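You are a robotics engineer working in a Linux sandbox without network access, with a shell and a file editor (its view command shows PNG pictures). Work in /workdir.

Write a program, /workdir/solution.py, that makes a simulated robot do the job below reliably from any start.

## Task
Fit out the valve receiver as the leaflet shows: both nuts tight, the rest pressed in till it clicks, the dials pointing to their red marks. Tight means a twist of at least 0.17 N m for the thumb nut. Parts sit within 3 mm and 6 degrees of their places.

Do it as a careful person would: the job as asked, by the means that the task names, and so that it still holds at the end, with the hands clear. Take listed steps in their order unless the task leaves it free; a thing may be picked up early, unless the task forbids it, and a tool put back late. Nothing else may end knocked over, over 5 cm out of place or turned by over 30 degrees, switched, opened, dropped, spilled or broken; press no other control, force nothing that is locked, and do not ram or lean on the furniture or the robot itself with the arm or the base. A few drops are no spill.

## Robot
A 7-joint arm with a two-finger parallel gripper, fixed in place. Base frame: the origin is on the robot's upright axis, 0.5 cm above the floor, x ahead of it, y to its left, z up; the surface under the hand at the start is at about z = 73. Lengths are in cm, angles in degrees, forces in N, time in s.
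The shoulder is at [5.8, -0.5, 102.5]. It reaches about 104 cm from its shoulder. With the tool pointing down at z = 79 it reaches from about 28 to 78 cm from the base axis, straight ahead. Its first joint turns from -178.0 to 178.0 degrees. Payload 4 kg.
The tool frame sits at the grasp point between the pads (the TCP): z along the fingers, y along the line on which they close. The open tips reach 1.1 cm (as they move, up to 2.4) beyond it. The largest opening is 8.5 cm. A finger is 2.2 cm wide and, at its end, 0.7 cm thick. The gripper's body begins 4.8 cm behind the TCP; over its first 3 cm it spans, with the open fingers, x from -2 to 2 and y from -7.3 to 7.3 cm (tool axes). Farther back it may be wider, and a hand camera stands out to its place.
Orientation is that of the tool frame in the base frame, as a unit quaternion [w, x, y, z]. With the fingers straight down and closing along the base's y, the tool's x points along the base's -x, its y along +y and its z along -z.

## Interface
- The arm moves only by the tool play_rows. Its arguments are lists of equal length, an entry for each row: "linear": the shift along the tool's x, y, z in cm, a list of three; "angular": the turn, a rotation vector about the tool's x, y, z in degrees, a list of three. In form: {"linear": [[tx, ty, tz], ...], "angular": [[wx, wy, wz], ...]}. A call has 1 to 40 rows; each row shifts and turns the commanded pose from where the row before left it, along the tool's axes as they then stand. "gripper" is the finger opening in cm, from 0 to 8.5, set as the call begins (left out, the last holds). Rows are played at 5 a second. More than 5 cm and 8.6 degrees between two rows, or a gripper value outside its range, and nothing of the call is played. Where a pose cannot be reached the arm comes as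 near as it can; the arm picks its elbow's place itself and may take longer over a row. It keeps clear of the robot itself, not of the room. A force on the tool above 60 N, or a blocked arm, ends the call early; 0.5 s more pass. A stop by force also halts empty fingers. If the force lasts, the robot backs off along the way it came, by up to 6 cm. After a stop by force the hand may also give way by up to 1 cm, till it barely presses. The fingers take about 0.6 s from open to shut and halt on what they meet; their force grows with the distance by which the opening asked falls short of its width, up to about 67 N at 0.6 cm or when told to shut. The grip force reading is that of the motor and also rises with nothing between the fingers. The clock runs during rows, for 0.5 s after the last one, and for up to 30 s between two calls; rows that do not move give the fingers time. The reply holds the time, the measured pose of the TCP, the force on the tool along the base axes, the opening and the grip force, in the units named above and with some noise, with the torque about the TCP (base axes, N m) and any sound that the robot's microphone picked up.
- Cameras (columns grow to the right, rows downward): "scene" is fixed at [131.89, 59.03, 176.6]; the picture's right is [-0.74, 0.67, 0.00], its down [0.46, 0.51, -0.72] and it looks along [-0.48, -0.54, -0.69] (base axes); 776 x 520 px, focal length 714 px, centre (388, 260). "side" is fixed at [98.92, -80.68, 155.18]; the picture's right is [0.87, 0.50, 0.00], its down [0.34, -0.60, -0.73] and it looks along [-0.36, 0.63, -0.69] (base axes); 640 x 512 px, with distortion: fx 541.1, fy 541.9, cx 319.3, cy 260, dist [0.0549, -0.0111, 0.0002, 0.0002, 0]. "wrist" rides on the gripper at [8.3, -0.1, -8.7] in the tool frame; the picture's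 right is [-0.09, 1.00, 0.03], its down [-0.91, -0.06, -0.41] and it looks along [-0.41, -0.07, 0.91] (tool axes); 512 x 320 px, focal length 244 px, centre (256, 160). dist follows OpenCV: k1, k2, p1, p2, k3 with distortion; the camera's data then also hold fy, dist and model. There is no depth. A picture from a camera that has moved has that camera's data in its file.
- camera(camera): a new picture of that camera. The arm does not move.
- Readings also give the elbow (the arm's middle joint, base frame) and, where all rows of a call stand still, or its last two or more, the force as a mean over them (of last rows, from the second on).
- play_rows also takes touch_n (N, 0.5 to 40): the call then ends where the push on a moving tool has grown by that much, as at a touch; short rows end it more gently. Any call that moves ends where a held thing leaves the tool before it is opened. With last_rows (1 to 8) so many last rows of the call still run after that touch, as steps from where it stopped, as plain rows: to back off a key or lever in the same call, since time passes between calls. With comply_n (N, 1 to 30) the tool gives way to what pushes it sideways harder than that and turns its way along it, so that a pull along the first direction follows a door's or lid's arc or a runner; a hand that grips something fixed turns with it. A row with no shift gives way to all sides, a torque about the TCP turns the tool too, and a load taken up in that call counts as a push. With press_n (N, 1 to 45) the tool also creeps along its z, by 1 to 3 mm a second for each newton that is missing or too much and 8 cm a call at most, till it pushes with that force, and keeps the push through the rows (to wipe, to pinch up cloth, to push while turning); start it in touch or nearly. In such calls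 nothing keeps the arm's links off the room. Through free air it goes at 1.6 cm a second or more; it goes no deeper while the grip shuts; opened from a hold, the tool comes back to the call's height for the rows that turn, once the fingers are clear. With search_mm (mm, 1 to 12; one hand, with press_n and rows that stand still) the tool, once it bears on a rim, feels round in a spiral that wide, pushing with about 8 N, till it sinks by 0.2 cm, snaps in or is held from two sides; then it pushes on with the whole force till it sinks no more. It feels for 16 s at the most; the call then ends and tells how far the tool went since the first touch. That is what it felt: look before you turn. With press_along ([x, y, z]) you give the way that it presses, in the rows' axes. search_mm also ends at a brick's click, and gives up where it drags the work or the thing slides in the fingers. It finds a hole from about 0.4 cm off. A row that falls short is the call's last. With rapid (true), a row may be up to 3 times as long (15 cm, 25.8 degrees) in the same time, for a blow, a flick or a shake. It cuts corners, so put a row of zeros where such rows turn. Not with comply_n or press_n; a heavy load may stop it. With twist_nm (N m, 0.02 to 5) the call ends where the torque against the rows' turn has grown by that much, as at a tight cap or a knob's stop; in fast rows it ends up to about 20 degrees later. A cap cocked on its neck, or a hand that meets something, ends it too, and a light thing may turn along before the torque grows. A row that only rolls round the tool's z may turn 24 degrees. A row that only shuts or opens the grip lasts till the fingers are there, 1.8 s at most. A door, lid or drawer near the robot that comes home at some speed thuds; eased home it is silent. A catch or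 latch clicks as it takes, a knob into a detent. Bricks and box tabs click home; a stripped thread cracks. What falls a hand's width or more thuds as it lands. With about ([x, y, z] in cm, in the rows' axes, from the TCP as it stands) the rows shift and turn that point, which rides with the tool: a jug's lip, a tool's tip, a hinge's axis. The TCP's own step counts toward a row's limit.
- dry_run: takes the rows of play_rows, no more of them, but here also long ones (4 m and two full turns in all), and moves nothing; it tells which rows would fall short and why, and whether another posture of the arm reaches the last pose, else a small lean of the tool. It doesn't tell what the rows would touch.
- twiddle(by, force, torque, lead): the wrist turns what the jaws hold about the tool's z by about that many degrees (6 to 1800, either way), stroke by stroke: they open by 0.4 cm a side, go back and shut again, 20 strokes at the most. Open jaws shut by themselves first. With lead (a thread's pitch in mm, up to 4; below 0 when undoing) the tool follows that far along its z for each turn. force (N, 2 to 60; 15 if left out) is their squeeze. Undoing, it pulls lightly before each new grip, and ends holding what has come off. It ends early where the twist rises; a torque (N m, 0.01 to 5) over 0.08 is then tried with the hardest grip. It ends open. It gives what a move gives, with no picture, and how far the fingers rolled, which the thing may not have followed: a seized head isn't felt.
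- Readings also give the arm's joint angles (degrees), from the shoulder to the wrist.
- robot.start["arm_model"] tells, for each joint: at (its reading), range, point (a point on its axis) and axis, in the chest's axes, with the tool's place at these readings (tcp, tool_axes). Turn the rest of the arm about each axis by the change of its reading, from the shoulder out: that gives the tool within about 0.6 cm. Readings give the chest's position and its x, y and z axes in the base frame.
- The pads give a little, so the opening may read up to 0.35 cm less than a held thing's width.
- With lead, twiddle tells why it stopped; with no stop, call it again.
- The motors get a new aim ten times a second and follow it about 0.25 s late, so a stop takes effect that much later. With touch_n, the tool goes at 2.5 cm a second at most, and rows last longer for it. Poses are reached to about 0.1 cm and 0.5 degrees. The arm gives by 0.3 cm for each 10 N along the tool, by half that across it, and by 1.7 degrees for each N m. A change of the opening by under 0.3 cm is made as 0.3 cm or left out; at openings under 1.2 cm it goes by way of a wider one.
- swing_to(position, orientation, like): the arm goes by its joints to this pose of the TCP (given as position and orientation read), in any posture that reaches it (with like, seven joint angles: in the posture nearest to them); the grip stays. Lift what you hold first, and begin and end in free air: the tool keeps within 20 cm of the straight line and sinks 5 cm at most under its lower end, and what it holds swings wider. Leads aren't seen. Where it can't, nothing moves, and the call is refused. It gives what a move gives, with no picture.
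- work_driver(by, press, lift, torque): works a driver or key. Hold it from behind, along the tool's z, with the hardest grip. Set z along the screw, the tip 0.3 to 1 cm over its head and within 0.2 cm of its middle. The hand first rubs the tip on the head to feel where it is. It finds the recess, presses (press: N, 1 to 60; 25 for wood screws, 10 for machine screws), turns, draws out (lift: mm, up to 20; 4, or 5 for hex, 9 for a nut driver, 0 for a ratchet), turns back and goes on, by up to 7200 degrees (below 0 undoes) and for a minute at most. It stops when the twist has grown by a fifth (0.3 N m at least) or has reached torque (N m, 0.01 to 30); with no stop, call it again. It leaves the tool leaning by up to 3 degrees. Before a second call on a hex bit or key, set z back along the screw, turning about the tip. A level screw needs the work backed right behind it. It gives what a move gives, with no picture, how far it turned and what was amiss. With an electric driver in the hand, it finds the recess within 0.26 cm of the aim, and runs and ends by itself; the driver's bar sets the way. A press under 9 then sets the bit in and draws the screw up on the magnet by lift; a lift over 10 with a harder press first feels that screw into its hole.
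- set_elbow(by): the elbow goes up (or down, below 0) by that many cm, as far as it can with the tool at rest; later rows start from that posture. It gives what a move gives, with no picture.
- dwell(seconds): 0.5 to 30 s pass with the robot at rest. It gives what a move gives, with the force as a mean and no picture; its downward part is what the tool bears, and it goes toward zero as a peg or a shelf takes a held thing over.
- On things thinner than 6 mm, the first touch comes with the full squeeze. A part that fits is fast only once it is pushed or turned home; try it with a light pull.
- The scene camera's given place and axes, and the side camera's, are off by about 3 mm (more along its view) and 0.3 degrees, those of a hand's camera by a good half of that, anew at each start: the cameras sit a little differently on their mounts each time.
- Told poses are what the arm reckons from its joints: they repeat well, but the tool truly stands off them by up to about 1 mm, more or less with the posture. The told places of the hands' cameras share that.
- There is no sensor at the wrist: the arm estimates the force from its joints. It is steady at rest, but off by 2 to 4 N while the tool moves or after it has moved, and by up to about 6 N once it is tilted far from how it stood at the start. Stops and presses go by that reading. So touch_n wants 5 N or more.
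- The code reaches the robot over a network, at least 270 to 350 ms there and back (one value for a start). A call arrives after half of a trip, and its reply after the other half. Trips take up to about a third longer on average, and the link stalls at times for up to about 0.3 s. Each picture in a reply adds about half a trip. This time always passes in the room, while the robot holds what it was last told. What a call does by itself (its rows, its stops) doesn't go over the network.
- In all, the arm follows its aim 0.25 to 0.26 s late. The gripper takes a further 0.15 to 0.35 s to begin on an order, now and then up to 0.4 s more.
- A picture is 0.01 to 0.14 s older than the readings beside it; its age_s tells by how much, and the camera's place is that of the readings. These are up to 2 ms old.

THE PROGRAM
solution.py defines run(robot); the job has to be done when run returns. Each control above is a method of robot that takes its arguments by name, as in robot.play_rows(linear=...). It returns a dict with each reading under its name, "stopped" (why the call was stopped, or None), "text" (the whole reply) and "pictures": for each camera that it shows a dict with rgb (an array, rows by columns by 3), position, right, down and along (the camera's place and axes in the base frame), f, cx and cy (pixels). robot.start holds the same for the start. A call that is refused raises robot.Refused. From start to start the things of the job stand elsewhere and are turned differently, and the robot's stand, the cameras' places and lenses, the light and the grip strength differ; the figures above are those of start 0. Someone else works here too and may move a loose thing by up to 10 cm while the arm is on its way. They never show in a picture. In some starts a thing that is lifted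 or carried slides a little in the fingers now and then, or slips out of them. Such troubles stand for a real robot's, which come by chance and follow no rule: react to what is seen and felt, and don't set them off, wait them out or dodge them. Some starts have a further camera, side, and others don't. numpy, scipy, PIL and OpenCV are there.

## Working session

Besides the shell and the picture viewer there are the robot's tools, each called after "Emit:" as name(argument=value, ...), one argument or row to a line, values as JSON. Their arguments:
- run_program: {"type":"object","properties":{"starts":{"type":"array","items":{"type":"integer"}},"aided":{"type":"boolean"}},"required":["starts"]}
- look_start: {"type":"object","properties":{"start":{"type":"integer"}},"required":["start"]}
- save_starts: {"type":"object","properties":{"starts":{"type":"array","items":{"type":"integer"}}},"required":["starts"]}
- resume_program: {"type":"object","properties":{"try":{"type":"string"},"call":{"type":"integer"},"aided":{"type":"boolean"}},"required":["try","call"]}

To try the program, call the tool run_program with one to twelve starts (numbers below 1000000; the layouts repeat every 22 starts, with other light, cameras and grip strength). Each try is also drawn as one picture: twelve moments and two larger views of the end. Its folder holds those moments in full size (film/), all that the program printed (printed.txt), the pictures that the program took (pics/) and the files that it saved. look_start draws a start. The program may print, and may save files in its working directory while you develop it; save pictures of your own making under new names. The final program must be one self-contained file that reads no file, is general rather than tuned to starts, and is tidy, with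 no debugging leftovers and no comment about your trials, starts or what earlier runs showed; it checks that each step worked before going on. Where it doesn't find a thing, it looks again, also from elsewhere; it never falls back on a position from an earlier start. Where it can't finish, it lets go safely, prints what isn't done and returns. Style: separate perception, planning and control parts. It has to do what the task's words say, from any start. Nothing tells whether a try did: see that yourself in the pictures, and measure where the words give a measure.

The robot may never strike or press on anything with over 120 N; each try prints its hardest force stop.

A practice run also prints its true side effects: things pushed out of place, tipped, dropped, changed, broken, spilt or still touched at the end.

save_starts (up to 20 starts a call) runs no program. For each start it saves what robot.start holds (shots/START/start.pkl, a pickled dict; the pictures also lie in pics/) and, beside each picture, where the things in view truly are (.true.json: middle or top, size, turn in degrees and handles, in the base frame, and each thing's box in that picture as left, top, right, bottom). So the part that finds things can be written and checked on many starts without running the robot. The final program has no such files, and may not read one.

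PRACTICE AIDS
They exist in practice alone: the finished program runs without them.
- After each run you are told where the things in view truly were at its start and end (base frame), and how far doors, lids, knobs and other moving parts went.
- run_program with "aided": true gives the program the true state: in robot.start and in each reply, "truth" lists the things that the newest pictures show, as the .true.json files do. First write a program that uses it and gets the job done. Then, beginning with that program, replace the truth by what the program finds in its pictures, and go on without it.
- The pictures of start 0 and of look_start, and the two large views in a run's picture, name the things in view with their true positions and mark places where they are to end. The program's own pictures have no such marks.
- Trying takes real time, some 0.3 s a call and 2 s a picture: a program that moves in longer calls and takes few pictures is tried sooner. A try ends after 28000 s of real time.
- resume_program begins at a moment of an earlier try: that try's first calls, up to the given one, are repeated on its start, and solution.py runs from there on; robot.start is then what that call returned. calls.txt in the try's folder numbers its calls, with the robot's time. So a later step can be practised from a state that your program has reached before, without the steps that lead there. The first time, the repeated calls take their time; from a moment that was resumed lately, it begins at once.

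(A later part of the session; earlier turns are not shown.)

```bash
cd /workdir && sed -n 420,930p solution.py
```

```text
        return np.vstack([half, half * [-1, -1, 1]])

    rings = [ring(1.24, 0.55, 0.01, 0), ring(1.38, 0.69, 0.14, 0.14), ring(1.38, 0.69, 0.14, 2.45), ring(1.24, 0.55, 0.01, 2.59)]
    return [Solid(rings, "blue")] + pins(TWO_PINS)


def pilot_solids():
    profile = [(0.7, 0), (0.7, 1.27), (0.8, 1.86), (0.6, 2.55), (0.25, 2.77)]
    return [lathe(["brass"] + ["amber"] * 3, profile)] + pins(ONE_PIN)


def nut_solids():
    return [lathe("brass", [(0.75, 0), (0.75, 0.5), (1.21, 0.63), (1.21, 1.78)]),
            disc("hole", 0.22, (0, 0, 1.78)), disc("hole", 0.22, (0, 0, 0), turn(X * 180))]


def dial_solids():
    return [lathe("brown", [(2.48, 0), (2.48, 0.12), (1.35, 0.5), (1.15, 2.12)], sides=32),
            box("white", (1.15, 0.27, 0.004), (0.54, 0, 2.17)),
            box("white", (1.05, 0.27, 0.004), (1.98, 0, 0.45), turn(Y * 10))]


def transformer_solids():
    return [box("steel", (2.6, 12.38, 0.36)), box("black", (4.12, 1.74, 3.82), (0, 0, 0.36)),
            box("yellow", (2.74, 3.14, 2.05), (0, 0, 1.26))] + [disc("hole", 0.28, (0, y, 0.36)) for y in (-5, 5)]


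def horn_solids():
    """The horn's mouth opens along +x; each station is (x, z, bend, radius)."""
    stations = [(0, 1.4, 0, 0.71), (0, 3, 2, 0.71), (0.18, 4.3, 20, 0.81), (0.76, 5.35, 45, 0.93),
                (1.45, 5.83, 60, 1.09), (2.4, 6.13, 72, 1.36), (3.6, 6.24, 86, 1.89), (4.5, 6.27, 90, 2.51),
                (5.3, 6.27, 90, 3.72), (5.41, 6.27, 90, 3.87), (5.52, 6.27, 90, 3.9), (5.53, 6.27, 90, 3.8)]
    rings = [Pose(turn(Y * bend), (x, 0, z))(circle(radius, 24)) for x, z, bend, radius in stations]
    neck = Solid(rings, ["maroon"] * 8 + ["brass"] * 2 + ["maroon"])
    return [neck, lathe("brass", [(1.08, 0), (1.08, 1.4)]), box("brass", (1.14, 1.14, 1.35), (0, 0, -1.35))]


@dataclass
class Pinch:
    """A place where the pads can hold a part, and the lines along which they get a firm hold there."""
    point: np.ndarray
    axes: list = None     # None for any line across a round part
    cost: float = 0.0     # infinite where the hold is only good enough for moving the part


@dataclass(eq=False)
class Kind:
    """A sort of part. Its frame has z up when it is fitted, and its origin where it meets its seat."""
    name: str
    solids: list
    cues: list        # the materials that give it away
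    period: int       # the turn about z that leaves it the same; 0 for any
    rests: list       # turns from upright into the ways it may lie
    twins: list       # turns about its body's middle that leave it looking much the same
    pinches: list
    depth: float = 1.0    # how far it goes into or onto its seat
    play: float = 2.0     # by how much it may be turned and still go in; 0 where its turn does not matter

    @property
    def is_round(self):
        return all(pinch.axes is None for pinch in self.pinches)


def valve(colour):
    return Kind(f"{colour} valve", valve_solids(colour), [colour, "mirror"], 90, [X * 82],
                [Z * a for a in range(-36, 46, 9) if a],
                [Pinch(Z * 4.9), Pinch(Z * 1.2, None, 1.0), Pinch(Z * -0.4, None, np.inf)], play=3)


def coil(colour, radius):
    return Kind(f"{colour} coil", coil_solids(colour, radius), [colour], 180, [X * 90, Y * 80], [],
                [Pinch(Z * 2 * radius, [Y]), Pinch(np.array([radius - 1, 0, radius + 1.5]), [Y], 1.2),
                 Pinch(Z * (radius + 1), [X], 2 * radius - 3.9),
                 Pinch(Z * (radius + 1), [turn(Y * a) @ X for a in (-20, 20)], 2 * radius - 3.2)])


TRANSFORMER = Kind("transformer", transformer_solids(), ["black", "yellow"], 180, [Y * 90, X * 38], [],
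                   [Pinch(Z * 3.0, [X]), Pinch(Z * 2.5, [Y], 0.2)], 1.7, 1)
NUT = Kind("thumb nut", nut_solids(), ["brass"], 0, [X * 90], [X * 180], [Pinch(Z * 1.3)], 1.3, 0)
CONDENSER = Kind("condenser", condenser_solids(), ["blue"], 180, [X * 90, Y * 90, X * 180],
                 [Y * 90, Y * 180, Y * 270], [Pinch(Z * 1.6, [X, Y])])
DIAL = Kind("dial", dial_solids(), ["brown"], 360, [X * 123, X * 180], [Z * a for a in range(12, 360, 12)],
            [Pinch(Z * 1.75), Pinch(Z * 0.06, None, np.inf)], 1.2, 0)
PILOT = Kind("pilot light", pilot_solids(), ["amber"], 0, [X * 88], [X * 180], [Pinch(Z * 1.5)], 1.0, 0)
HORN = Kind("horn", horn_solids(), ["maroon"], 360,
            [Y * 90] + [turn_vector(turn(X * 75 * side) @ turn(Z * 15 * side)) for side in (1, -1)], [],
            [Pinch(Z * 0.9), Pinch(Z * 3.0, None, 0.5), Pinch(np.array([0.4, 0, 5.0]), [Y], np.inf),
             Pinch(np.array([5.4, 0, 6.27]), [turn(X * a) @ Y for a in range(0, 180, 15)], np.inf)], 1.4)
COILS = ORANGE_COIL, GREEN_COIL = coil("orange", 2.1), coil("green", 2.7)
VALVES = RED_VALVE, GOLD_VALVE, SILVER_VALVE = valve("red"), valve("gold"), valve("silver")

# The leaflet's steps in order; for each part its seat (x, y, z, turn) on the cabinet.
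STEPS = [
    [(TRANSFORMER, (12, 0, 0, 0))],
    [(NUT, (12, 5, 0.4, 0)), (NUT, (12, -5, 0.4, 0))],
    [(CONDENSER, (-2.8, 0.6, 1.2, 0)), (CONDENSER, (2.8, 0.6, 1.2, 0))],
    [(DIAL, (-5.2, -4.4, 0.2, 90)), (DIAL, (1.8, -4.4, 0.2, 90))],
    [(PILOT, (7.2, -4.4, 1.2, 0))],
    [(ORANGE_COIL, (-11.6, 2, 1.2, 0)), (GREEN_COIL, (-11.6, 6, 1.2, 0))],
    [(GOLD_VALVE, (0, 5, 1.2, 0)), (RED_VALVE, (-5.5, 5, 1.2, 0)), (SILVER_VALVE, (5.5, 5, 1.2, 0))],
    [(HORN, (-12, -2.8, 1.85, -90))],
]

# The holders on the board in which parts can stand: which kinds they take, and their seats.
HOLDERS = [
    *[(VALVES, (x, 7, 1.2)) for x in (-32.75, -26.05, -19.35)],
    *[((CONDENSER, *COILS), (x, y, 1.2))
      for x, y in ((-32.15, -6.8), (-25.75, -6.8), (-31.45, 0), (-21.95, 0))],
    ((PILOT,), (-19.45, -6.8, 1.2)),
    ((HORN,), (19.95, 7.2, 1.63)),
]

# ======================================================================================
# Perception: pictures, and the fitting of shapes to them
# ======================================================================================


@dataclass
class Mount:
    """The wrist camera's pose in the tool frame, as told and as calibrated, and the gain that its pictures need."""
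    told: Pose
    true: Pose
    gain: float = 1.0


class View:
    """One picture together with the pose of its camera."""

    def __init__(self, picture, mount=None, opening=None):
        axes = Rotation.from_matrix(np.c_[picture["right"], picture["down"], picture["along"]])
        self.camera = Pose(axes.as_matrix(), picture["position"])
        self.opening = opening
        if mount:
            self.tool = self.camera @ mount.told.inverse
            self.camera = self.tool @ mount.true
        self.rgb = cv2.convertScaleAbs(np.ascontiguousarray(picture["rgb"], np.uint8), alpha=mount.gain if mount else 1)
        self.focal = picture["f"]
        self.centre = np.array([picture["cx"], picture["cy"]]) - 0.5
        self.size = np.array(self.rgb.shape[1::-1])
        self.votes = {}

    def from_tool(self):
        """The same picture with the tool frame as its world."""
        view = copy(self)
        view.camera, view.tool = self.tool.inverse @ self.camera, Pose()
        return view

    def project(self, points):
        local = self.camera.inverse(points)
        return self.centre + self.focal * local[..., :2] / np.maximum(local[..., 2:], 1.0)

    def shows(self, points, border=3):
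        """Whether points lie in the picture and not behind the fingers."""
        pixels = self.project(points)
        shown = ((pixels >= border) & (pixels < self.size - 1 - border)).all(-1)
        if self.opening is not None:
            between = np.abs(self.tool.inverse(points)[..., 1]) < self.opening / 2 - 0.1
            column, row = np.moveaxis(np.clip(pixels, 0, self.size - 1).astype(int), -1, 0)
            shown &= between | ~self.finger_mask[row, column]
        return shown

    def shadow(self, clouds):
        """The pixels covered by the convex hulls of these clouds of points."""
        mask = np.zeros(self.rgb.shape[:2], np.uint8)
        for cloud in clouds:
            if (self.camera.inverse(cloud)[:, 2] > 1).any():
                cv2.fillConvexPoly(mask, cv2.convexHull(self.project(cloud).astype(np.int32)), 1)
        return mask

    @cached_property
    def finger_mask(self):
        blocks = [] if self.opening is None else finger_blocks(self.opening)
        return cv2.dilate(self.shadow(self.tool(corners(block)) for block in blocks), np.ones((7, 7))) > 0

    def uncovered(self, bodies, within=None):
        """Which cells of a map of votes show neither these placed shapes nor the fingers."""
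        free = (self.shadow(pose(cloud) for shape, pose in bodies for cloud in shape.hulls) == 0) & ~self.finger_mask
        return np.pad(free if within is None else free & (self.shadow([within]) > 0), 1)

    @cached_property
    def tones(self):
        """Lightness and two colour differences, scaled so that equal steps are equally telling."""
        red, green, blue = np.moveaxis((self.rgb.astype(np.float32) / 255 + 0.02) ** 0.75, -1, 0)
        tones = np.dstack([(red + green + blue) / 3, red - green, 0.7 * ((red + green) / 2 - blue)])
        return cv2.GaussianBlur(tones, (0, 0), 0.6)

    @cached_property
    def hsv(self):
        return cv2.split(cv2.cvtColor(cv2.GaussianBlur(self.rgb, (0, 0), 0.7), cv2.COLOR_RGB2HSV_FULL))

    @cached_property
    def table(self):
        """For each pixel, from 0 to 100, whether it has the wood colour that rules the picture's middle."""
        hue, saturation, value = (channel.astype(np.float32) for channel in self.hsv)
        chroma = np.dstack(cv2.polarToCart(saturation, hue * np.float32(np.pi / 128)))
        row, column = np.nonzero(cv2.erode(self.likeness("table") * ~self.finger_mask, np.ones((15, 15))) > 0.5)
        if len(row) < 4000:
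            return np.zeros(hue.shape, np.uint8)
        pick = even_picks(np.exp(-0.5 * (norm(np.c_[column, row] - self.centre) / 80) ** 2), 2000)
        samples, bright = chroma[row[pick], column[pick]], value[row[pick], column[pick]]
        near = norm(samples - np.median(samples, 0)) < 40
        for _ in range(4):
            distance = norm(samples - samples[near].mean(0))
            near = distance <= max(20, np.percentile(distance, 20))
        whiten = np.linalg.cholesky(np.linalg.inv(np.cov(samples[near].T) + 16 * np.eye(2))).astype(np.float32)
        alike = np.clip(2.2 - norm((chroma - samples[near].mean(0)) @ whiten) / 2, 0, 1)
        return (100 * alike * np.interp(value / np.median(bright[near]), [0.3, 0.55, 1.15, 1.4], [0, 1, 1, 0])).astype(np.uint8)

    @cached_property
    def edge_votes(self):
        """For eight directions and each pixel, from 0 to 100, whether an edge runs that way close by."""
        across, down = (cv2.Sobel(self.tones, -1, *order, scale=1 / 8) for order in ((1, 0), (0, 1)))
        xx, yy, xy = dot(across, across), dot(down, down), dot(across, down)
        votes = []
        for angle in np.arange(8) * np.pi / 4:
            bias = float(np.cos(angle)) * (yy - xx) / 2 - float(np.sin(angle)) * xy
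            strength = np.maximum(np.sqrt(np.abs((xx + yy) / 2 + bias)) - np.sqrt(np.abs((xx + yy) / 2 - bias)) - 0.006, 0)
            clarity = cv2.GaussianBlur(100 * strength / (strength + 0.03), (0, 0), 0.7)
            votes.append(np.pad(np.where(self.finger_mask, 0, clarity).astype(np.uint8), 1))
        return np.array(votes)

    def likeness(self, material):
        """For each pixel, from 0 to 1, whether it has this material's colour."""
        steps, best = np.arange(256, dtype=np.float32), 0
        for hue, saturation, value in COLOURS[material]:
            beyond = [(np.abs(wrap(steps * 360 / 256 - sum(hue) / 2)) - (hue[1] - hue[0]) / 2) / 8]
            beyond += [np.maximum(low - steps / 255, steps / 255 - high) / 0.12 for low, high in (saturation, value)]
            h, s, v = (cv2.LUT(channel, np.clip(1 - excess, 0, 1)) for channel, excess in zip(self.hsv, beyond))
            best = np.maximum(best, h * s * v)
        return best

    def vote(self, material):
        """For each pixel, from -100 to 100, whether it speaks for this material; 0 where nothing is seen."""
        if material not in self.votes:
            vote = cv2.GaussianBlur(self.likeness(material) * (200 - self.table * np.float32(1.2)) - 100, (0, 0), 0.8)
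            self.votes[material] = np.pad(np.where(self.finger_mask, 0, vote).astype(np.int8), 1)
        return self.votes[material]

    def cells(self, pixels):
        """The rows and columns of pixels in a map of votes."""
        return tuple(np.clip(pixels[..., k] + 1.5, 0, self.size[k] + 1).astype(int) for k in (1, 0))

    def nearest_edges(self, pixels, normals, reach):
        """Along each normal, the distance to the most likely edge and how clear it is (0 to 1)."""
        step = max(0.5, reach / 6)
        offsets = np.arange(-14, 15) * step
        lines = pixels[:, None] + normals[:, None] * offsets[:, None]
        aside = normals[:, None, ::-1] * [0.6, -0.6]
        one, other = (cv2.remap(self.tones, (lines + shift).astype(np.float32), None, cv2.INTER_CUBIC,
                                borderMode=cv2.BORDER_REPLICATE) for shift in (aside, -aside))
        middle = (one + other) / 2
        slope = norm(middle[:, 2:] - middle[:, :-2]) / min(2 * step, 2.0)
        skew = norm(one - other)[:, 2:-2] / 1.2
        before, here, after = slope[:, :-2], slope[:, 1:-1], slope[:, 2:]
        strength = np.maximum(here - 1.5 * skew - 0.002, 0) * ((here >= before) & (here > after))
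        clarity = strength / (strength + 0.02)
        best = np.argmax(clarity * np.exp(-0.5 * (offsets[2:-2] / reach) ** 2), 1)
        pick = np.arange(len(best)), best
        bend = np.minimum(before[pick] + after[pick] - 2 * here[pick], -1e-9)
        return offsets[best + 2] + step * np.clip((before[pick] - after[pick]) / (2 * bend), -1, 1), clarity[pick]


class Tracing:
    """The edges of a shape that one view should show, and their match with the picture."""

    def __init__(self, shape, pose, view, screens=()):
        points, spans, materials, crease = shape.outline(pose.inverse(view.camera.t))
        keep = view.shows(pose(points))
        for screen, placed in screens:
            keep &= ~screen.hides(placed.inverse(pose(points)), placed.inverse(view.camera.t))
        self.view, self.points, self.spans = view, points[keep], spans[keep]
        self.materials, self.share = materials[keep], keep.sum() / (len(keep) + 1e-9)
        self.trust = np.where(crease[keep], 0.4, 1.0)

    def match(self, pose, reach):
        """Pixel distances to the picture's edges, their change with a shift, lengths and clarity."""
        view, placed = self.view, pose(self.points)
        pixels = view.project(placed)
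        along = view.project(pose(self.points + self.spans)) - pixels
        normals = unit(along)[:, ::-1] * [-1, 1]
        misses, clarity = view.nearest_edges(pixels, normals, reach)
        local = view.camera.inverse(placed)
        inward = -dot(normals, local[:, :2]) / local[:, 2]
        rates = np.c_[normals, inward] @ view.camera.R.T * view.focal / local[:, 2:]
        return misses, rates, np.minimum(norm(along), 6) * self.trust, clarity

    def evidence(self, pose):
        """How much more of the outline lies on edges than chance gives, relative to its rim's length."""
        misses, _, lengths, clarity = self.match(pose, 1.5)
        pixels = self.view.project(pose(self.points))
        crowding = np.maximum(1 - norm(pixels[:, None] - pixels) / 3, 0) @ lengths / np.maximum(lengths, 3)
        rim = cv2.arcLength(cv2.convexHull(pixels.astype(np.float32)), True)
        return lengths / np.maximum(crowding, 1) @ (clarity / (1 + (misses / 1.2) ** 2) ** 2 - 0.2) / (rim + 5)

    def contrast(self, pose):
        """From -1 to 1, how well each material's colour ends where its outline does."""
        pixels = self.view.project(pose(self.points))
        along = self.view.project(pose(self.points + self.spans)) - pixels
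        outward, total = unit(along)[:, ::-1] * [-2, 2], 0.0
        lengths = norm(along) * (self.trust == 1) * (self.materials != "hole")
        for material in set(self.materials) - {"hole"}:
            vote, own = self.view.vote(material), self.materials == material
            inner, outer = (vote[self.view.cells(pixels[own] + side * outward[own])] / 200 for side in (-1, 1))
            total += lengths[own] @ (inner - outer)
        return total / (lengths.sum() + 5)


@dataclass
class Fit:
    """A fitted pose, the share of edges that the pictures bear out, and what stays uncertain."""
    pose: Pose
    support: float
    doubt: np.ndarray
    growth: float


def fit_edges(shape, pose, views, doubt, reaches=(5, 4, 3, 2, 1.5, 1.2), screens=(), frame=None):
    """Moves a shape until its edges lie on those in the views.

    doubt is how far the given pose may be off: shifts along and turns about the axes of frame
    (the shape's own if left out) and, if given, its relative size. reaches are search widths in pixels.
    """
    frame = frame or Pose(pose.R, pose(shape.middle))
    prior = np.diag(np.r_[doubt, 1e-5][:7] ** -2.0)
    moved, information, support = np.zeros(7), prior, 0.0
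    for reach in reaches:
        tracings = [t for t in (Tracing(shape, pose, view, screens) for view in views) if len(t.points)]
        if not tracings:
            break
        grown = Pose(pose.R * (1 + moved[6]), pose.t)
        misses, rates, lengths, clarity = map(np.concatenate, zip(*(t.match(grown, reach) for t in tracings)))
        points = grown(np.vstack([t.points for t in tracings]))
        slopes = np.c_[rates @ frame.R, np.radians(np.cross(points - frame.t, rates) @ frame.R),
                       dot(rates, points - pose.t)]
        step = np.zeros(7)
        for width in np.geomspace(1.5 * reach, max(0.4 * reach, 0.8), 5):
            agreement = clarity / (1 + ((misses - slopes @ step) / width) ** 2) ** 2
            weighted = slopes.T * (lengths * agreement / width ** 2)
            information = weighted @ slopes + prior
            step = np.linalg.solve(information, weighted @ misses - prior @ moved)
        moved += step
        pose = pose.turned(turn(frame.R @ step[3:6]), frame.t).shifted(frame.R @ step[:3])
        frame = frame.shifted(frame.R @ step[:3])
        support = lengths @ agreement / (lengths.sum() + 10)
    return Fit(pose, support, np.sqrt(np.diag(np.linalg.inv(information)))[:6], 1 + moved[6])


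def rough_scores(shape, rotations, middles, views):
    """How well the views' colours (-1 to 1) and edges (0 to 1) suit a shape, for many placements."""
    points, labels, names = shape.patches
    colours, edges = np.zeros((2, len(middles)))
    for view in views:
        side = np.argmax(np.einsum("kij,ki->kj", rotations, view.camera.t - middles) @ DIRECTIONS.T, 1)
        turned = (np.swapaxes(rotations, 1, 2) @ view.camera.R).astype(np.float32)
        origins = view.camera.inverse(middles - rotations @ shape.middle).astype(np.float32)
        local = np.concatenate([shape.sketches[side], points[side]], 1) @ turned + origins[:, None]
        pixels = view.centre + view.focal * local[..., :2] / np.maximum(local[..., 2:], 0.1)
        starts, ends, inner = np.split(pixels, [SKETCH, 2 * SKETCH], 1)
        colours += np.array([view.vote(name) for name in names])[(labels[side], *view.cells(inner))].mean(1)
        run = np.rint(np.arctan2(*(ends - starts).T[::-1]).T * 8 / np.pi).astype(int) % 8
        edges += view.edge_votes[(run, *view.cells(starts))].mean(1)
    return np.array([colours, edges]) / 100 / max(len(views), 1)


def fit_roughly(shape, seeds, views, shift, angle, give_up=-1.0):
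    """The best score near the seed poses and its pose, by a narrowing random search."""
    random = np.random.default_rng(0)
    rotations, middles = np.array([seed.R for seed in seeds]), np.array([seed(shape.middle) for seed in seeds])
    heights = middles[:, 2]
    for spread, survivors in zip(0.72 ** np.arange(7), (12, 8, 5, 3, 2, 1, 1)):
        brood = max(150 // len(middles), 3)
        parents = np.repeat(np.arange(len(middles)), brood)
        noise = random.normal(size=(len(parents), 6)) * spread * (np.arange(len(parents)) % brood > 0)[:, None]
        rotations = turn(noise[:, 3:] * angle) @ rotations[parents]
        middles, heights = middles[parents] + noise[:, :3] * shift, heights[parents]
        scores = [0.5, 1] @ rough_scores(shape, rotations, middles, views) - 0.03 * (middles[:, 2] - heights) ** 2
        best = scores.reshape(-1, brood).argmax(1) + np.arange(0, len(parents), brood)
        best = best[np.argsort(-scores[best])[:survivors]]
        rotations, middles, heights = rotations[best], middles[best], heights[best]
        if scores[best[0]] < give_up:
            break
    return scores[best[0]], Pose(rotations[0], middles[0]) @ Pose(t=-shape.middle)


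ROLLS = np.arange(-45, 45)


def pin_marks(shape, pose, view):
    """For each of the ROLLS about its axis, by how much a valve's pins cover pixels unlike those round them."""
    def covered(clouds):
        mask = np.zeros((96, 96), np.uint8)
        for cloud in clouds:
            cv2.fillConvexPoly(mask, cv2.convexHull(np.int32(16 * (zoom * view.project(cloud) + offset))), 1, shift=4)
        return mask

    body, *prongs = (solid.rings.reshape(-1, 3) for solid in shape.solids)
    middle = pose(-0.4 * Z)
    zoom = 24 * view.camera.inverse(middle)[2] / view.focal
    offset = 48 - zoom * view.project(middle)
    tones, shown = (cv2.warpAffine(image, np.c_[zoom * np.eye(2), offset], (96, 96))
                    for image in (view.tones, np.float32(~view.finger_mask)))
    masks = np.array([covered(pose(prong @ R.T) for prong in prongs) for R in turn(np.outer(ROLLS, Z))])
    swept = masks.max(0) * (shown > 0.9)
    if pose.inverse(view.camera.t)[2] > 0:
        swept *= 1 - covered([pose(body)])
    border = cv2.dilate(swept, np.ones((9, 9))) > cv2.dilate(swept, np.ones((5, 5)))
    if swept.sum() < 100:
        return np.zeros(len(ROLLS))
    features = np.dstack([tones, *np.mgrid[:96, :96] * 0.0006])
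    distances = cKDTree(features[border]).query(features[swept > 0], [8])[0][:, 0]
    strange = distances / (distances + 0.06)
    votes = np.zeros((96, 96), np.float32)
    votes[swept > 0] = (strange - np.percentile(strange, [15, 85]).mean()) / 100
    return np.max([np.tensordot(masks, np.roll(votes, shift, (0, 1))) - 0.004 * dot(shift, shift)
                   for shift in product(range(-3, 4), repeat=2)], 0)


def fit_roll(shape, pose, views):
    """A valve's pose, turned about its axis to where the views show its pins."""
    marks = -0.001 * np.abs(np.sign(ROLLS))
    for view in views:
        if angle_between(view.camera.t - pose.t, pose.axis) > 48:
            marks += pin_marks(shape, fit_edges(shape, pose, [view], [0.1, 0.1, 0.1, 1, 1, 0.001], (2, 1.5, 1.2)).pose, view)
    return pose @ Pose(turn(Z * ROLLS[marks.argmax()]))


def needed_gain(pictures):
    """The gain that makes up for dim light, judged by the board."""
    values = np.concatenate([view.hsv[2][view.likeness("teal") > 0.5] for view in map(View, pictures)])
    return float(np.clip(140 / np.median(values), 1, 2)) if len(values) else 1.0


def calibrate_mount(told, pictures, opening):
    """The wrist camera's true pose in the tool frame, from where its pictures show both pads."""
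    def match(pad, pose):
        """How well a pad lies on edges, with its rubber darker than what is round that."""
        rubber, block = view.shadow([pose(np.vstack(pad.rings[1:3]))]), np.ones((9, 9))
        inside, outside = (view.tones[rubber != grow(rubber, block), 0].mean() for grow in (cv2.erode, cv2.dilate))
        return fit_edges(Shape([pad]), pose, [view], [1e-4] * 6, (2,)).support * (1 - inside / outside)

    view, pads = View(pictures[0]), pad_solids(opening)
    view.camera = told
    view.rgb = np.sqrt(255 * np.mean([picture["rgb"] for picture in pictures], 0))
    poses = [fit_edges(Shape(pads), Pose(t=shift), [view], [0.3] * 3 + [0.17] * 3, (6, 5, 4, 3, 2, 1.5, 1),
                       frame=Pose(t=told.t)).pose for shift in product((-0.3, 0, 0.3), repeat=3)]
    best = max(poses, key=lambda pose: min(match(pad, pose) for pad in pads))
    return Mount(told, best.inverse @ told, needed_gain(pictures))


# ======================================================================================
# Perception: the things on the bench
# ======================================================================================

NOMINAL_TABLE = 73.0
TABLE_SIZE = (120, 70)
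GONE, FOUND, CLEAR = 0.15, 0.35, 0.6


@dataclass(eq=False)
class Part:
    kind: Kind
    shape: Shape
    seat: tuple
    pose: Pose = None
    quality: float = 0.0
    last_seen: np.ndarray = None
    seated: bool = False
    home: bool = False
    done: bool = False
    effort: int = 0
    misses: int = 0
    presses: int = 0
    relays: int = 0
    trouble: Exception | str = "it is not fast in its place"
    tried: list = field(default_factory=list)    # tool poses at which it has been handled without getting it seated

    @property
    def middle(self):
        return self.pose(self.shape.middle)

    @property
    def depth(self):
        return self.kind.depth * self.shape.scale

    def settle(self, home):
        """Notes whether a press has brought it home; a nut or a dial is then still to be turned."""
        self.seated = self.home = home
        self.done = home and self.kind not in (NUT, DIAL)


def level_grid(centre, half, step):
    ticks = [np.arange(-h, h + step / 2, step) for h in np.broadcast_to(half, 2)]
    x, y = np.meshgrid(*ticks, indexing="ij")
    return np.dstack([x, y, 0 * x]) + centre


def vote_map(views, material, grid, known=(), within=None):
    """The vote for a material, from -1 to 1, at each point of a grid. Near views count most, known bodies not at all."""
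    total, count = 0.0, 0.0
    for view in views:
        cells = view.cells(view.project(grid))
        weight = view.uncovered(known, within)[cells] * unit(view.camera.t - grid)[..., 2] ** 4
        total = total + view.vote(material)[cells] / 100 * weight
        count = count + weight
    return (total - 0.02) / (count + 0.02)


def peaks(values, grid, radius):
    """The strengths and grid points of blobs of about this radius."""
    cells = radius / norm((grid[0, 1] - grid[0, 0])[:2])
    blobs = cv2.GaussianBlur(values, (0, 0), 0.5 * cells) - 0.8 * cv2.GaussianBlur(values, (0, 0), 1.5 * cells)
```

```bash
cd /workdir && sed -n 930,1400p solution.py
```

```text
    blobs = cv2.GaussianBlur(values, (0, 0), 0.5 * cells) - 0.8 * cv2.GaussianBlur(values, (0, 0), 1.5 * cells)
    tops = (blobs >= cv2.dilate(blobs, np.ones((2 * int(cells) + 1,) * 2))) & (blobs > 0.04)
    return list(zip(blobs[tops], grid[tops]))


def strongest(finds, apart, count):
    """The points of the strongest finds, no two closer on the table than apart."""
    points = []
    for _, point in sorted(finds, key=lambda find: -find[0]):
        if len(points) < count and all(norm((point - other)[:2]) > apart for other in points):
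            points.append(point)
    return points


def step_pair(maps, apart):
    """The two rows, so far apart, along which some maps (of several values, the last a weight) show the clearest steps."""
    steps = (maps[:, 2:] - maps[:, :-2])[..., :-1]
    steps *= (maps[:, 2:] * maps[:, :-2])[..., -1:] / (norm(steps)[..., None] + 0.15)
    clarity = norm(steps.sum(2)).sum(0)
    row = 1 + np.argmax(clarity[:-apart] + clarity[apart:])
    return row, row + apart


def spun(shape, middle, rest=np.eye(3), step=15):
    """Poses of a shape with its middle at a point, turned all the way round."""
    return [Pose(R @ rest, middle) @ Pose(t=-shape.middle) for R in turn(np.outer(np.arange(0, 360, step), Z))]


def spot_board(views):
    """The board's rough pose (either way round) from its colour, or None."""
    grid = level_grid((20, 0, NOMINAL_TABLE + 1.3), 95, 1.0)
    teal = (vote_map(views, "teal", grid) > 0).astype(np.uint8)
    teal = cv2.morphologyEx(teal, cv2.MORPH_OPEN, np.ones((3, 3)))
    groups = cv2.connectedComponents(cv2.dilate(teal, np.ones((35, 35))))[1] * teal
    if teal.sum() < 250:
        return None
    points = grid[groups == 1 + np.argmax(np.bincount(groups.ravel())[1:])]
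    (x, y), (width, depth), angle = cv2.minAreaRect(points[:, :2].astype(np.float32))
    return Pose(turn(Z * (angle + 90 * (width < depth))), (x, y, grid[0, 0, 2]))


def quality(shape, pose, views, screens=()):
    """How well the views bear out a shape at a pose: about 1 for a clear find, about 0 for nothing."""
    total = weight = 0.0
    for view in views:
        tracing = Tracing(shape, pose, view, screens)
        if len(tracing.points) > 5:
            colours = rough_scores(shape, pose.R[None], pose(shape.middle)[None], [view])[0, 0]
            total += tracing.share * (1.2 * tracing.evidence(pose) + 0.3 * colours + 0.4 * tracing.contrast(pose))
            weight += tracing.share
    return total / max(weight + 0.1, 1.0)


@dataclass
class Hold:
    """How a part sits in the hand: its pose and the pinch's middle in the tool frame."""
    pose: Pose
    contact: np.ndarray
    width: float
    cost: float
    expected: Pose = None
    doubt: float = 3.0    # by how many degrees the part may be tipped from where it is expected


def squeezed(part, hold):
    """The pose in the hand into which the closing pads bring a part; None if they get no firm hold of it."""
    closing, scale = hold.pose.R[1], part.shape.scale
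    gaps = [norm(hold.pose(pinch.point * scale) - hold.contact) for pinch in part.kind.pinches]
    lines = [(pinch, side * axis) for pinch, gap in zip(part.kind.pinches, gaps) if gap == min(gaps)
             for axis in pinch.axes or [unit(closing * [1, 1, 0])] for side in (1, -1)]
    pinch, axis = max(lines, key=lambda line: line[1] @ closing)
    if angle_between(axis, closing) > 25 or np.isinf(pinch.cost):
        return None
    pose = hold.pose.turned(turn_onto(hold.pose.R @ axis, Y), hold.contact)
    return pose.shifted(-Y * pose(pinch.point * scale)[1])


def refit_hold(part, hold, view):
    """Measures how a part sits in the hand; returns the quality of the fit and whether the part has slid."""
    def fitted(start, slide, tip):
        along = unit(start.axis * [1, 0, 1] + Z * 1e-6)
        frame = Pose(np.c_[np.cross(Y, along), Y, along], hold.contact)
        doubt = [slide, 0.05, slide, min(tip, 1.5), tip, 0.01 if part.kind.is_round else min(tip, 1.5), 0.015]
        fit = fit_edges(part.shape, start, views, doubt, frame=frame)
        eye = views[0].camera.t
        as_seen = Pose(fit.pose.R, eye + (fit.pose.t - eye) / fit.growth)
        tipped = angle_between(fit.pose.axis, hold.expected.axis) / hold.doubt
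        shifted = norm(fit.pose(hold.expected.inverse(hold.contact)) - hold.contact)
        return quality(part.shape, as_seen, views) - min(0.016 * tipped, 0.2) - 0.1 * shifted, fit.pose

    views = [view.from_tool()]
    mark, hold.pose = fitted(hold.expected, 0.06, hold.doubt)
    across_sight = unit(np.cross(Y, hold.contact - views[0].camera.t))
    others = [fitted(hold.expected.shifted(across_sight * slide), 0.08, 3) for slide in (-0.7, -0.35, 0.35, 0.7)]
    if mark < CLEAR:
        others += [fitted(hold.expected.turned(turn(Y * tip), hold.contact), 0.08, 5) for tip in (-36, -24, -12, 12, 24, 36)]
    if max(mark, *(other_mark for other_mark, _ in others)) < FOUND:
        others += [fitted(fit_roughly(part.shape, [hold.pose], views, [0.5, 0.05, 0.5], [spread, 25, spread])[1], 0.3, 8)
                   for spread in (2, 15)]
    other_mark, other = max(others, key=first)
    slid = other_mark > max(mark + 0.2, FOUND)
    if slid:
        mark, hold.pose, hold.expected, hold.doubt = other_mark, other, other, Hold.doubt
    x, _, z = hold.pose(np.array([pinch.point for pinch in part.kind.pinches]) * part.shape.scale).T
    if np.maximum(np.abs(x) - 1.1, z - tip_reach(hold.width)).min() > 0.3:    # it is at the very edge of the pads
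        hold.cost = np.inf
    part.pose = view.tool @ hold.pose
    return mark, slid


def follow(shape, pose, views, near, tilt, screens):
    """Fits a large thing that may have been pushed or rocked a little, with the most care near a point."""
    def fitted(start, reaches):
        return fit_edges(shape, start, views, [0.2, 0.2, 0.1, tilt, tilt, 0.5], reaches, screens, Pose(t=near))

    fit = fitted(pose, (6, 5, 4, 3, 2, 1.5))
    if fit.support < 0.36:
        starts = [pose.shifted(level(angle) * 0.6) for angle in range(0, 360, 60)]
        starts += [pose.turned(turn(Z * angle), near) for angle in (-12, -8, -4, 4, 8, 12)]
        starts += [pose.turned(turn(unit(np.cross(Z, near - pose.t)) * angle), pose(Z * shape.bounds[0]))
                   for angle in (-3, -1.5, 1.5, 3) if tilt > 0.1]
        other = max((fitted(start, (12, 9, 6, 4, 3, 2, 1.5)) for start in starts), key=lambda fit: fit.support)
        if other.support > fit.support + 0.03:
            return other
    return fit


class Bench:
    """Where everything on the table is."""

    def __init__(self):
        self.scale, self.table = 1.0, NOMINAL_TABLE
        self.board = self.cabinet = self.leaflet = None
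        self.board_shape = self.holder_shape = self.cabinet_shape = self.table_outline = None
        self.leaflet_shape = Shape(leaflet_solids(), spacing=1.2)
        self.cloth = np.empty((0, 3))
        self.parts, self.board_fits = [], []
        self.headroom = 28    # how high over the table there may be things that are not yet known

    def place(self, frame, seat):
        return frame @ Pose(turn(Z * seat[3]), np.array(seat[:3]) * self.scale)

    def holders(self, kind):
        """The poses in which a kind of part can stand in the holders on the board."""
        return [self.place(self.board, (*seat, 0)) for kinds, seat in HOLDERS if kind in kinds]

    def holder_at(self, kind, pose):
        """The holder in which a part with this pose stands, or None."""
        return next((holder for holder in self.holders(kind) if norm(pose.t - holder.t) < 0.5 and pose.axis[2] > 0.98), None)

    def base(self, point):
        return self.cabinet if self.over_cabinet(point) else self.board

    def ground(self, points):
        """The height of the table or the board under each point."""
        on_board = (np.abs(self.board.inverse(points))[..., :2] < self.board_shape.bounds[1, :2]).all(-1)
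        return self.table + 0.8 * self.scale * on_board

    def safe_ground(self, points):
        return np.full(points.shape[:-1], self.table + self.headroom) if self.headroom else self.ground(points)

    def on_table(self, points):
        sides = ConvexHull(self.table_outline[:, :2]).equations
        return (points[..., :2] @ sides[:, :2].T + sides[:, 2] < 0).all(-1)

    def nearest_edge(self, point):
        """The way in from the table's edge that is nearest to a point, and how far in the point lies."""
        x, y, offset = max(ConvexHull(self.table_outline[:, :2]).equations, key=lambda side: side @ [*point[:2], 1])
        return -np.array([x, y, 0]), -(x * point[0] + y * point[1] + offset)

    def over_cabinet(self, points, margin=0.0):
        return (np.abs(self.cabinet.inverse(points))[..., :2] < self.cabinet_shape.bounds[1, :2] + margin).all(-1)

    def screens(self, but=None, near=None):
        """The bodies that may hide something (near a point) from a camera."""
        return [(self.cabinet_shape, self.cabinet), (self.leaflet_shape, self.leaflet)] + [
            (part.shape, part.pose) for part in self.parts if part.pose and part is not but
            and (near is None or 1.0 < norm(part.middle - near) < part.shape.radius + 6)]

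    @property
    def lost(self):
        return [part for part in self.parts if not part.pose]

    @property
    def loose(self):
        return [part for part in self.parts if part.pose and not part.seated]

    def neighbours(self, part, gap):
        """The loose parts near a part, the nearest first."""
        gaps = {other: norm(other.middle - part.middle) - other.shape.radius for other in self.loose if other is not part}
        return sorted((other for other in gaps if gaps[other] < gap), key=gaps.get)

    def without(self, parts):
        bench = copy(self)
        bench.parts = [part for part in self.parts if part not in parts]
        return bench

    def obstacles(self, but=None):
        """Points on all that the arm has to keep clear of."""
        bodies = [(self.holder_shape, self.board)] + self.screens(but)
        cloth = [self.cloth + shift for shift in product((-0.4, 0.4), (-0.4, 0.4), [1])]
        return np.vstack([pose(shape.cloud) for shape, pose in bodies if pose] + cloth)

    def find_board(self, views):
        """Finds the board, and with it the table's height and the size of the whole kit."""
        rough = spot_board(views)
        if rough is None:
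            return False
        best = None
        for scale, half_turn in product((0.93, 0.97, 1.01), (0, 180)):
            shape = Shape(board_solids(), scale, 0.9)
            pose = rough @ Pose(turn(Z * half_turn))
            for reaches in ((20, 14, 10, 7), (5, 3, 2, 1.5)):
                fit = fit_edges(shape, pose, views, [3, 3, 1, 0.01, 0.01, 3, 0.03], reaches)
                pose, scale = fit.pose, scale * fit.growth
                shape = Shape(board_solids(), scale, 0.9)
            if best is None or fit.support > best[0]:
                best = fit.support, pose, scale
        support, self.board, scale = best
        self.set_scale(scale)
        return support > 0.25

    def set_scale(self, scale):
        self.scale, self.table = scale, self.board.t[2] - 0.8 * scale
        self.board_shape = Shape(board_solids(), self.scale, 0.5)
        self.holder_shape = Shape(board_solids()[1:], self.scale)
        self.cabinet_shape = Shape(cabinet_solids(), self.scale, 0.5)
        shapes = {kind: Shape(kind.solids, self.scale) for step in STEPS for kind, _ in step}
        self.parts = [Part(kind, shapes[kind], seat) for step in STEPS for kind, seat in step]

    def find_leaflet(self, views):
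        """The leaflet stands along the board's edge."""
        beside = self.board @ Pose(t=(0, 13, self.table - self.board.t[2]))
        _, moved = fit_roughly(self.leaflet_shape, [beside], views, [3, 3, 0], [0, 0, 6])
        fits = [fit_edges(self.leaflet_shape, pose, views, [2, 2, 0.01, 0.01, 0.01, 3], (6, 4, 3, 2), frame=pose)
                for pose in (beside, moved)]
        self.leaflet = max(fits, key=lambda fit: fit.support).pose

    def find_cloth(self, views):
        """Points that fill the space where all views show purple cloth."""
        plan = self.board(level_grid((0, 0, 0), (80, 40), 1.5)).reshape(-1, 3)
        plan = plan[vote_map(views, "purple", plan) > -0.2]
        points = np.vstack([plan + Z * height for height in np.arange(0, 12, 1.5)])
        self.cloth = points[vote_map(views, "purple", points) > 0.3] if len(plan) > 20 else points[:0]

    def find_cabinet(self, views):
        """Finds the black panel with the white sockets."""
        def fitted(pose):
            return fit_edges(shape, pose, seen, [1, 1, 1, 3, 3, 5], (6, 4, 3, 2, 1.5))

        shape = self.cabinet_shape
        grid = level_grid((*self.board.t[:2], self.board.t[2] + 5.4 * self.scale), 55, 1.5)
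        black = vote_map(views, "black", grid, [(self.leaflet_shape, self.leaflet)], self.table_outline)
        for point in strongest(peaks(black, grid, 10), 8, 4) + [grid.mean((0, 1))]:
            seen = self.views_of(point, views, [])
            seeds = np.array_split(spun(shape, point + Z * shape.middle[2], step=10), 6)
            best = max((fitted(fit_roughly(shape, group, seen, [3, 3, 0.3], [1, 1, 10])[1]) for group in seeds),
                       key=lambda fit: fit.support)
            best = max((fitted(self.place(best.pose, (slip, 0, 0, angle))) for slip in (-5.5, 0, 5.5) for angle in (0, 180)),
                       key=lambda fit: fit.support)
            fitted_parts = [(part.shape, self.place(best.pose, part.seat)) for part in self.parts if part.seated]
            if quality(shape, best.pose, seen, fitted_parts) > 0.85 - 0.015 * len(fitted_parts):
                self.move_cabinet(best.pose)
                return True
        return False

    def views_of(self, point, views, screens, count=3):
        """The nearest views that show a point well."""
        around = point + 1.2 * np.array([X, Y, -X, -Y])
        clear = [view for view in views if view.shows(around).all() and not any(
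            shape.hides(pose.inverse(point[None] + Z), pose.inverse(view.camera.t))[0] for shape, pose in screens)]
        return sorted(clear, key=lambda view: norm(view.camera.t - point))[:count]

    def floor(self, points):
        return np.where(self.over_cabinet(points), self.cabinet.t[2], self.ground(points))

    def oddness(self, part, pose):
        """A penalty for a pose in which the part would float, sink into the bench or stand on edge."""
        points = pose(part.shape.vertices)
        on_cabinet = self.over_cabinet(points).all() or points[:, 2].min() > self.cabinet.t[2] - 2
        clearance = (points[:, 2] - (self.floor if on_cabinet else self.ground)(points)).min()
        ups = [R[2] for R in turn(np.array([0 * Z, *part.kind.rests]))]
        if part.kind.period == 180:
            lean = min(angle_between(np.abs(pose.R[2]), np.abs(up)) for up in ups)
        else:
            lean = min(abs(angle_between(pose.axis, Z) - angle_between(up, Z)) for up in ups)
        propped = max(0.6, 0.05 * part.shape.radius ** 2)
        return max(0.8 * (-0.3 - clearance), 0.3 * (clearance - propped), 0) + min((lean / 80) ** 2, 0.15)

    def resting(self, part, cue):
        """The ways in which a part may rest on level ground with one material's middle over the origin."""
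        points, labels, names = part.shape.patches
        key = points[labels == names.index(cue)].mean(0)
        return [Pose(rest, -rest @ key - Z * ((part.shape.vertices - key) @ rest[2]).min())
                for rest in turn(np.array([0 * Z, *part.kind.rests]))], key

    def fitted(self, part, pose, views, screens=(), reaches=(3, 2, 1.5), tilt=5):
        """The (quality, pose) of a part after its edges are fitted."""
        pose = fit_edges(part.shape, pose, views, [0.3] * 3 + [tilt, tilt, 5], reaches, screens,
                         Pose(t=pose(part.shape.middle))).pose
        return quality(part.shape, pose, views, screens) - self.oddness(part, pose), pose

    def sharpen(self, part, pose, views, screens):
        """The best (quality, pose) among a pose, tipped versions of it and those that look much the same.

        A pose in which the part stands or lies flat is taken if it is nearly as good.
        """
        def best_of(poses, tilt=5):
            return max((self.fitted(part, pose, views, screens, (4, 3, 2, 1.5, 1.2), tilt) for pose in poses), key=first)

        body = part.shape.solids[0].bounds.mean(0)
        _, pose = best_of([pose] + [pose.turned(turn(level(a) * 14), pose(body)) for a in (0, 120, 240)])
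        twins = [pose @ Pose().turned(turn(vector), body) for vector in part.kind.twins]
        if len(twins) > 3:
            twins.sort(key=lambda twin: -quality(part.shape, twin, views))
        mark, pose = best_of([pose] + twins[:3])
        up = max((pose.R @ axis for axis in ([Z, Y, -Y] if part.kind.period == 180 else [Z])), key=lambda axis: axis[2])
        if angle_between(up, Z) < 25:
            flat_mark, flat = best_of([pose.turned(turn_onto(up, Z), pose(body))], 0.01)
            if flat_mark > mark - 0.05:
                return max(mark, flat_mark), flat
        return mark, pose

    def tumbled(self, part, middle, views, screens):
        """The best (quality, pose) of a part near a point, however it is turned."""
        seeds = [Pose(R, middle) @ Pose(t=-part.shape.middle) for R in Rotation.random(1200, 0).as_matrix()]
        poses = [fit_roughly(part.shape, group, views, [0.15 * part.shape.radius] * 3, [12] * 3)[1]
                 for group in np.array_split(seeds, 60)]
        finds = sorted((self.fitted(part, pose, views, screens) for pose in poses), key=first)
        return max((self.sharpen(part, pose, views, screens) for _, pose in finds[-4:]), key=first)

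    def candidates(self, part, views, cue, point):
        """The (quality, pose, views) of a part for each way in which it may rest at a point."""
        seen = self.views_of(point, views, self.screens(part, point))
        for rest in self.resting(part, cue)[0] if seen else []:
            seeds = [Pose(R, (*point[:2], self.floor(point))) @ rest for R in turn(np.outer(range(0, 360, 10), Z))]
            score, pose = fit_roughly(part.shape, seeds, seen, np.array([0.2, 0.2, 0.1]) * part.shape.radius,
                                      [7, 7, 15], give_up=0.05)
            if score > 0.2:
                yield *self.fitted(part, pose, seen), seen

    def askew(self, part, views, grid):
        """The (quality, pose, views) of a part that may lean on something, at the likeliest places."""
        for point in self.places(part, part.kind.cues[0], views, grid, 2):
            screens = self.screens(part, point)
            if len(seen := self.views_of(point, views, screens)) > 1:
                yield *self.tumbled(part, point, seen, screens), seen

    def standing(self, part, sockets, views, centre, radius):
        """The (quality, pose, views) of a part that stands in one of these holders or seats, for those near a point."""
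        for pose in sockets:
            middle = pose(part.shape.middle)
            if norm((middle - centre)[:2]) < radius and (seen := self.views_of(middle, views, self.screens(part, middle))):
                yield *self.fitted(part, pose, seen), seen

    def is_free(self, part, pose):
        """Whether a part could be at a pose without being inside something else."""
        points = pose(part.shape.skin(0.5)[0])
        points = points[points[:, 2] > points[:, 2].min() + 0.4]
        return not any(shape.holds(placed.inverse(points), margin).mean() > 0.3 for shape, placed, margin in [
            (self.holder_shape, self.board, 0.15), *[(*body, 0.3) for body in self.screens(part)]])

    def places(self, part, cue, views, grid, count):
        """Where over a grid of points, on the table or on the cabinet, one of the part's materials shows."""
        x, y, _ = np.moveaxis(self.leaflet.inverse(grid), -1, 0)
        on_cabinet = grid[0, 0, 2] > self.table + 3
        open_table = (self.over_cabinet(grid) == on_cabinet) & ((np.abs(x) > 21) | (y < 0.5)) & (
            cv2.blur(vote_map(views, "purple", grid + Z), (5, 5)) < -0.2)
        rests, key = self.resting(part, cue)
        known = self.screens()[int(on_cabinet):] + [(self.holder_shape, self.board)] * (cue in ("amber", "brass", "yellow"))
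        finds = []
        for height in {round(rest(key)[2] + 0.5 + extra) for rest, extra in [(rests[0], 1), *product(rests, [0])]}:
            votes = np.maximum(vote_map(views, cue, grid + Z * height, known, self.table_outline), -0.2) + 0.2
            finds += peaks(votes * open_table, grid + Z * height, min(0.55 * part.shape.radius, 2.2))
        return strongest(finds, 1.5, count)

    def find_parts(self, parts, views, centre, half, on_cabinet=False, fallen=None):
        """Looks for these parts round a point, the large ones first and the clearest finds first."""
        height = self.cabinet.t[2] - 0.4 if on_cabinet else self.table + 0.4
        grid = Pose(self.board.R, (*centre[:2], height))(level_grid((0, 0, 0), half, 0.5))
        for part in parts:
            part.pose, part.quality = None, 0.0
        tried = {}
        leaning = next((list(self.askew(part, views, grid)) for part in parts if part.kind is fallen), [])
        for size, needed in ((3.5, CLEAR), (2.5, CLEAR), (0, CLEAR), (2.5, FOUND), (0, FOUND)):
            wanted = [part for part in parts if part.pose is None and part.shape.radius > size * self.scale]
            finds = []
            for kind, part in {part.kind: part for part in wanted}.items():
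                sockets = [self.seat(part)] if on_cabinet and kind is fallen else self.holders(kind)
                finds += [(kind, *find) for find in self.standing(part, sockets, views, centre, norm(np.ones(2) * half))]
                finds += [(kind, *find) for find in leaning if kind is fallen]
                for cue in kind.cues:
                    for point in self.places(part, cue, views, grid, 4 if needed == CLEAR else 12):
                        if (kind, cue, *point) not in tried:
                            tried[kind, cue, *point] = list(self.candidates(part, views, cue, point))
                        finds += [(kind, *find) for find in tried[kind, cue, *point]]
            for kind, mark, pose, seen in sorted(finds, key=lambda find: -find[1]):
                part = next((part for part in wanted if part.kind is kind and part.pose is None), None)
                if part and mark > needed - 0.15 and self.is_free(part, pose):
                    mark, pose = self.sharpen(part, pose, seen, self.screens(part, pose(part.shape.middle)))
                    if mark > needed:
                        part.pose, part.quality = pose, mark

    def find_table(self, views):
        """The corners of the wooden top, whose sides run along those of the board."""
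        grid = Pose(self.board.R, (*self.board.t[:2], self.table))(level_grid((0, 0, 0), (75, 50), 1.0))
        maps = []
        for view in views:
            layers = [view.tones, view.table / 250, view.uncovered([(self.leaflet_shape, self.leaflet)])[1:-1, 1:-1]]
            maps.append(cv2.remap(np.dstack(layers), view.project(grid).astype(np.float32), None, cv2.INTER_LINEAR))
        left, right = step_pair(np.array(maps), TABLE_SIZE[0])
        near, far = step_pair(np.swapaxes(maps, 1, 2), TABLE_SIZE[1])
        self.table_outline = grid[[left, left, right, right], [near, far, far, near]]

    def find_fixtures(self, views):
        """Finds all but the parts."""
        if not self.find_board(views):
            return False
        self.find_leaflet(views)
        self.find_table(views)
        self.find_cloth(views)
        if not self.find_cabinet(views):
            return False
        self.headroom = 14
        return True

    def recheck(self, parts, views):
        """Measures anew those of some parts that the views show; one that is no longer there counts as lost."""
        for part in parts:
            screens = self.screens(part, part.middle)
            if len(seen := self.views_of(part.middle, views, screens)) > 1:
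                part.last_seen = part.middle
                part.quality, pose = self.sharpen(part, part.pose, seen, screens)
                part.pose = pose if part.quality > GONE else None

    def refit(self, part, views):
        """Finds a part anew in close views of the place where it was, and its neighbours with it."""
        part.last_seen = middle = part.middle
        self.recheck(self.neighbours(part, 6), views)
        mark, pose = self.sharpen(part, part.pose, views, self.screens(part, middle))
        self.find_parts([part], views, middle, 4 if mark > CLEAR else 14, self.over_cabinet(middle))
        if mark > max(part.quality, FOUND):
            part.pose, part.quality = pose, mark
        if part.quality < 0.9:
            mark, pose = self.tumbled(part, part.middle if part.pose else middle, views, self.screens(part, middle))
            if mark > max(part.quality + 0.03, FOUND) and self.is_free(part, pose):
                part.pose, part.quality = pose, mark
        self.find_parts([other for other in self.lost if other is not part], views, middle, 12)
        if part.pose and (holder := self.holder_at(part.kind, part.pose)):
            part.pose = part.pose.shifted(Z * (holder.t - part.pose.t))
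        if part.pose and part.kind in VALVES:
            if socket := self.socket_of(part):
                part.pose = Pose(turn_onto(socket.axis, part.pose.axis) @ socket.R, part.pose.t)
            else:
                part.pose = fit_roll(part.shape, part.pose, views)

    def socket_of(self, part):
        """The holder or seat in which a part stands, if any."""
        return self.seat(part) if self.is_in_seat(part) else self.holder_at(part.kind, part.pose)

    def hides_turn(self, part):
        """Whether it cannot be seen how a part is turned: so it is with a valve that stands on its pins."""
        return part.kind in VALVES and part.pose.axis[2] > 0.7 and not self.socket_of(part)

    def confirm(self, part, view):
        """Corrects a part's pose by a last view from the hand over it; False if it is no longer there."""
        screens = self.screens(part, part.middle)
        part.pose = fit_edges(part.shape, part.pose, [view], [0.1, 0.1, 0.02, 0.3, 0.3, 0.5, 0.015],
                              screens=screens, frame=Pose(t=part.middle)).pose
        return quality(part.shape, part.pose, [view], screens) > GONE
```

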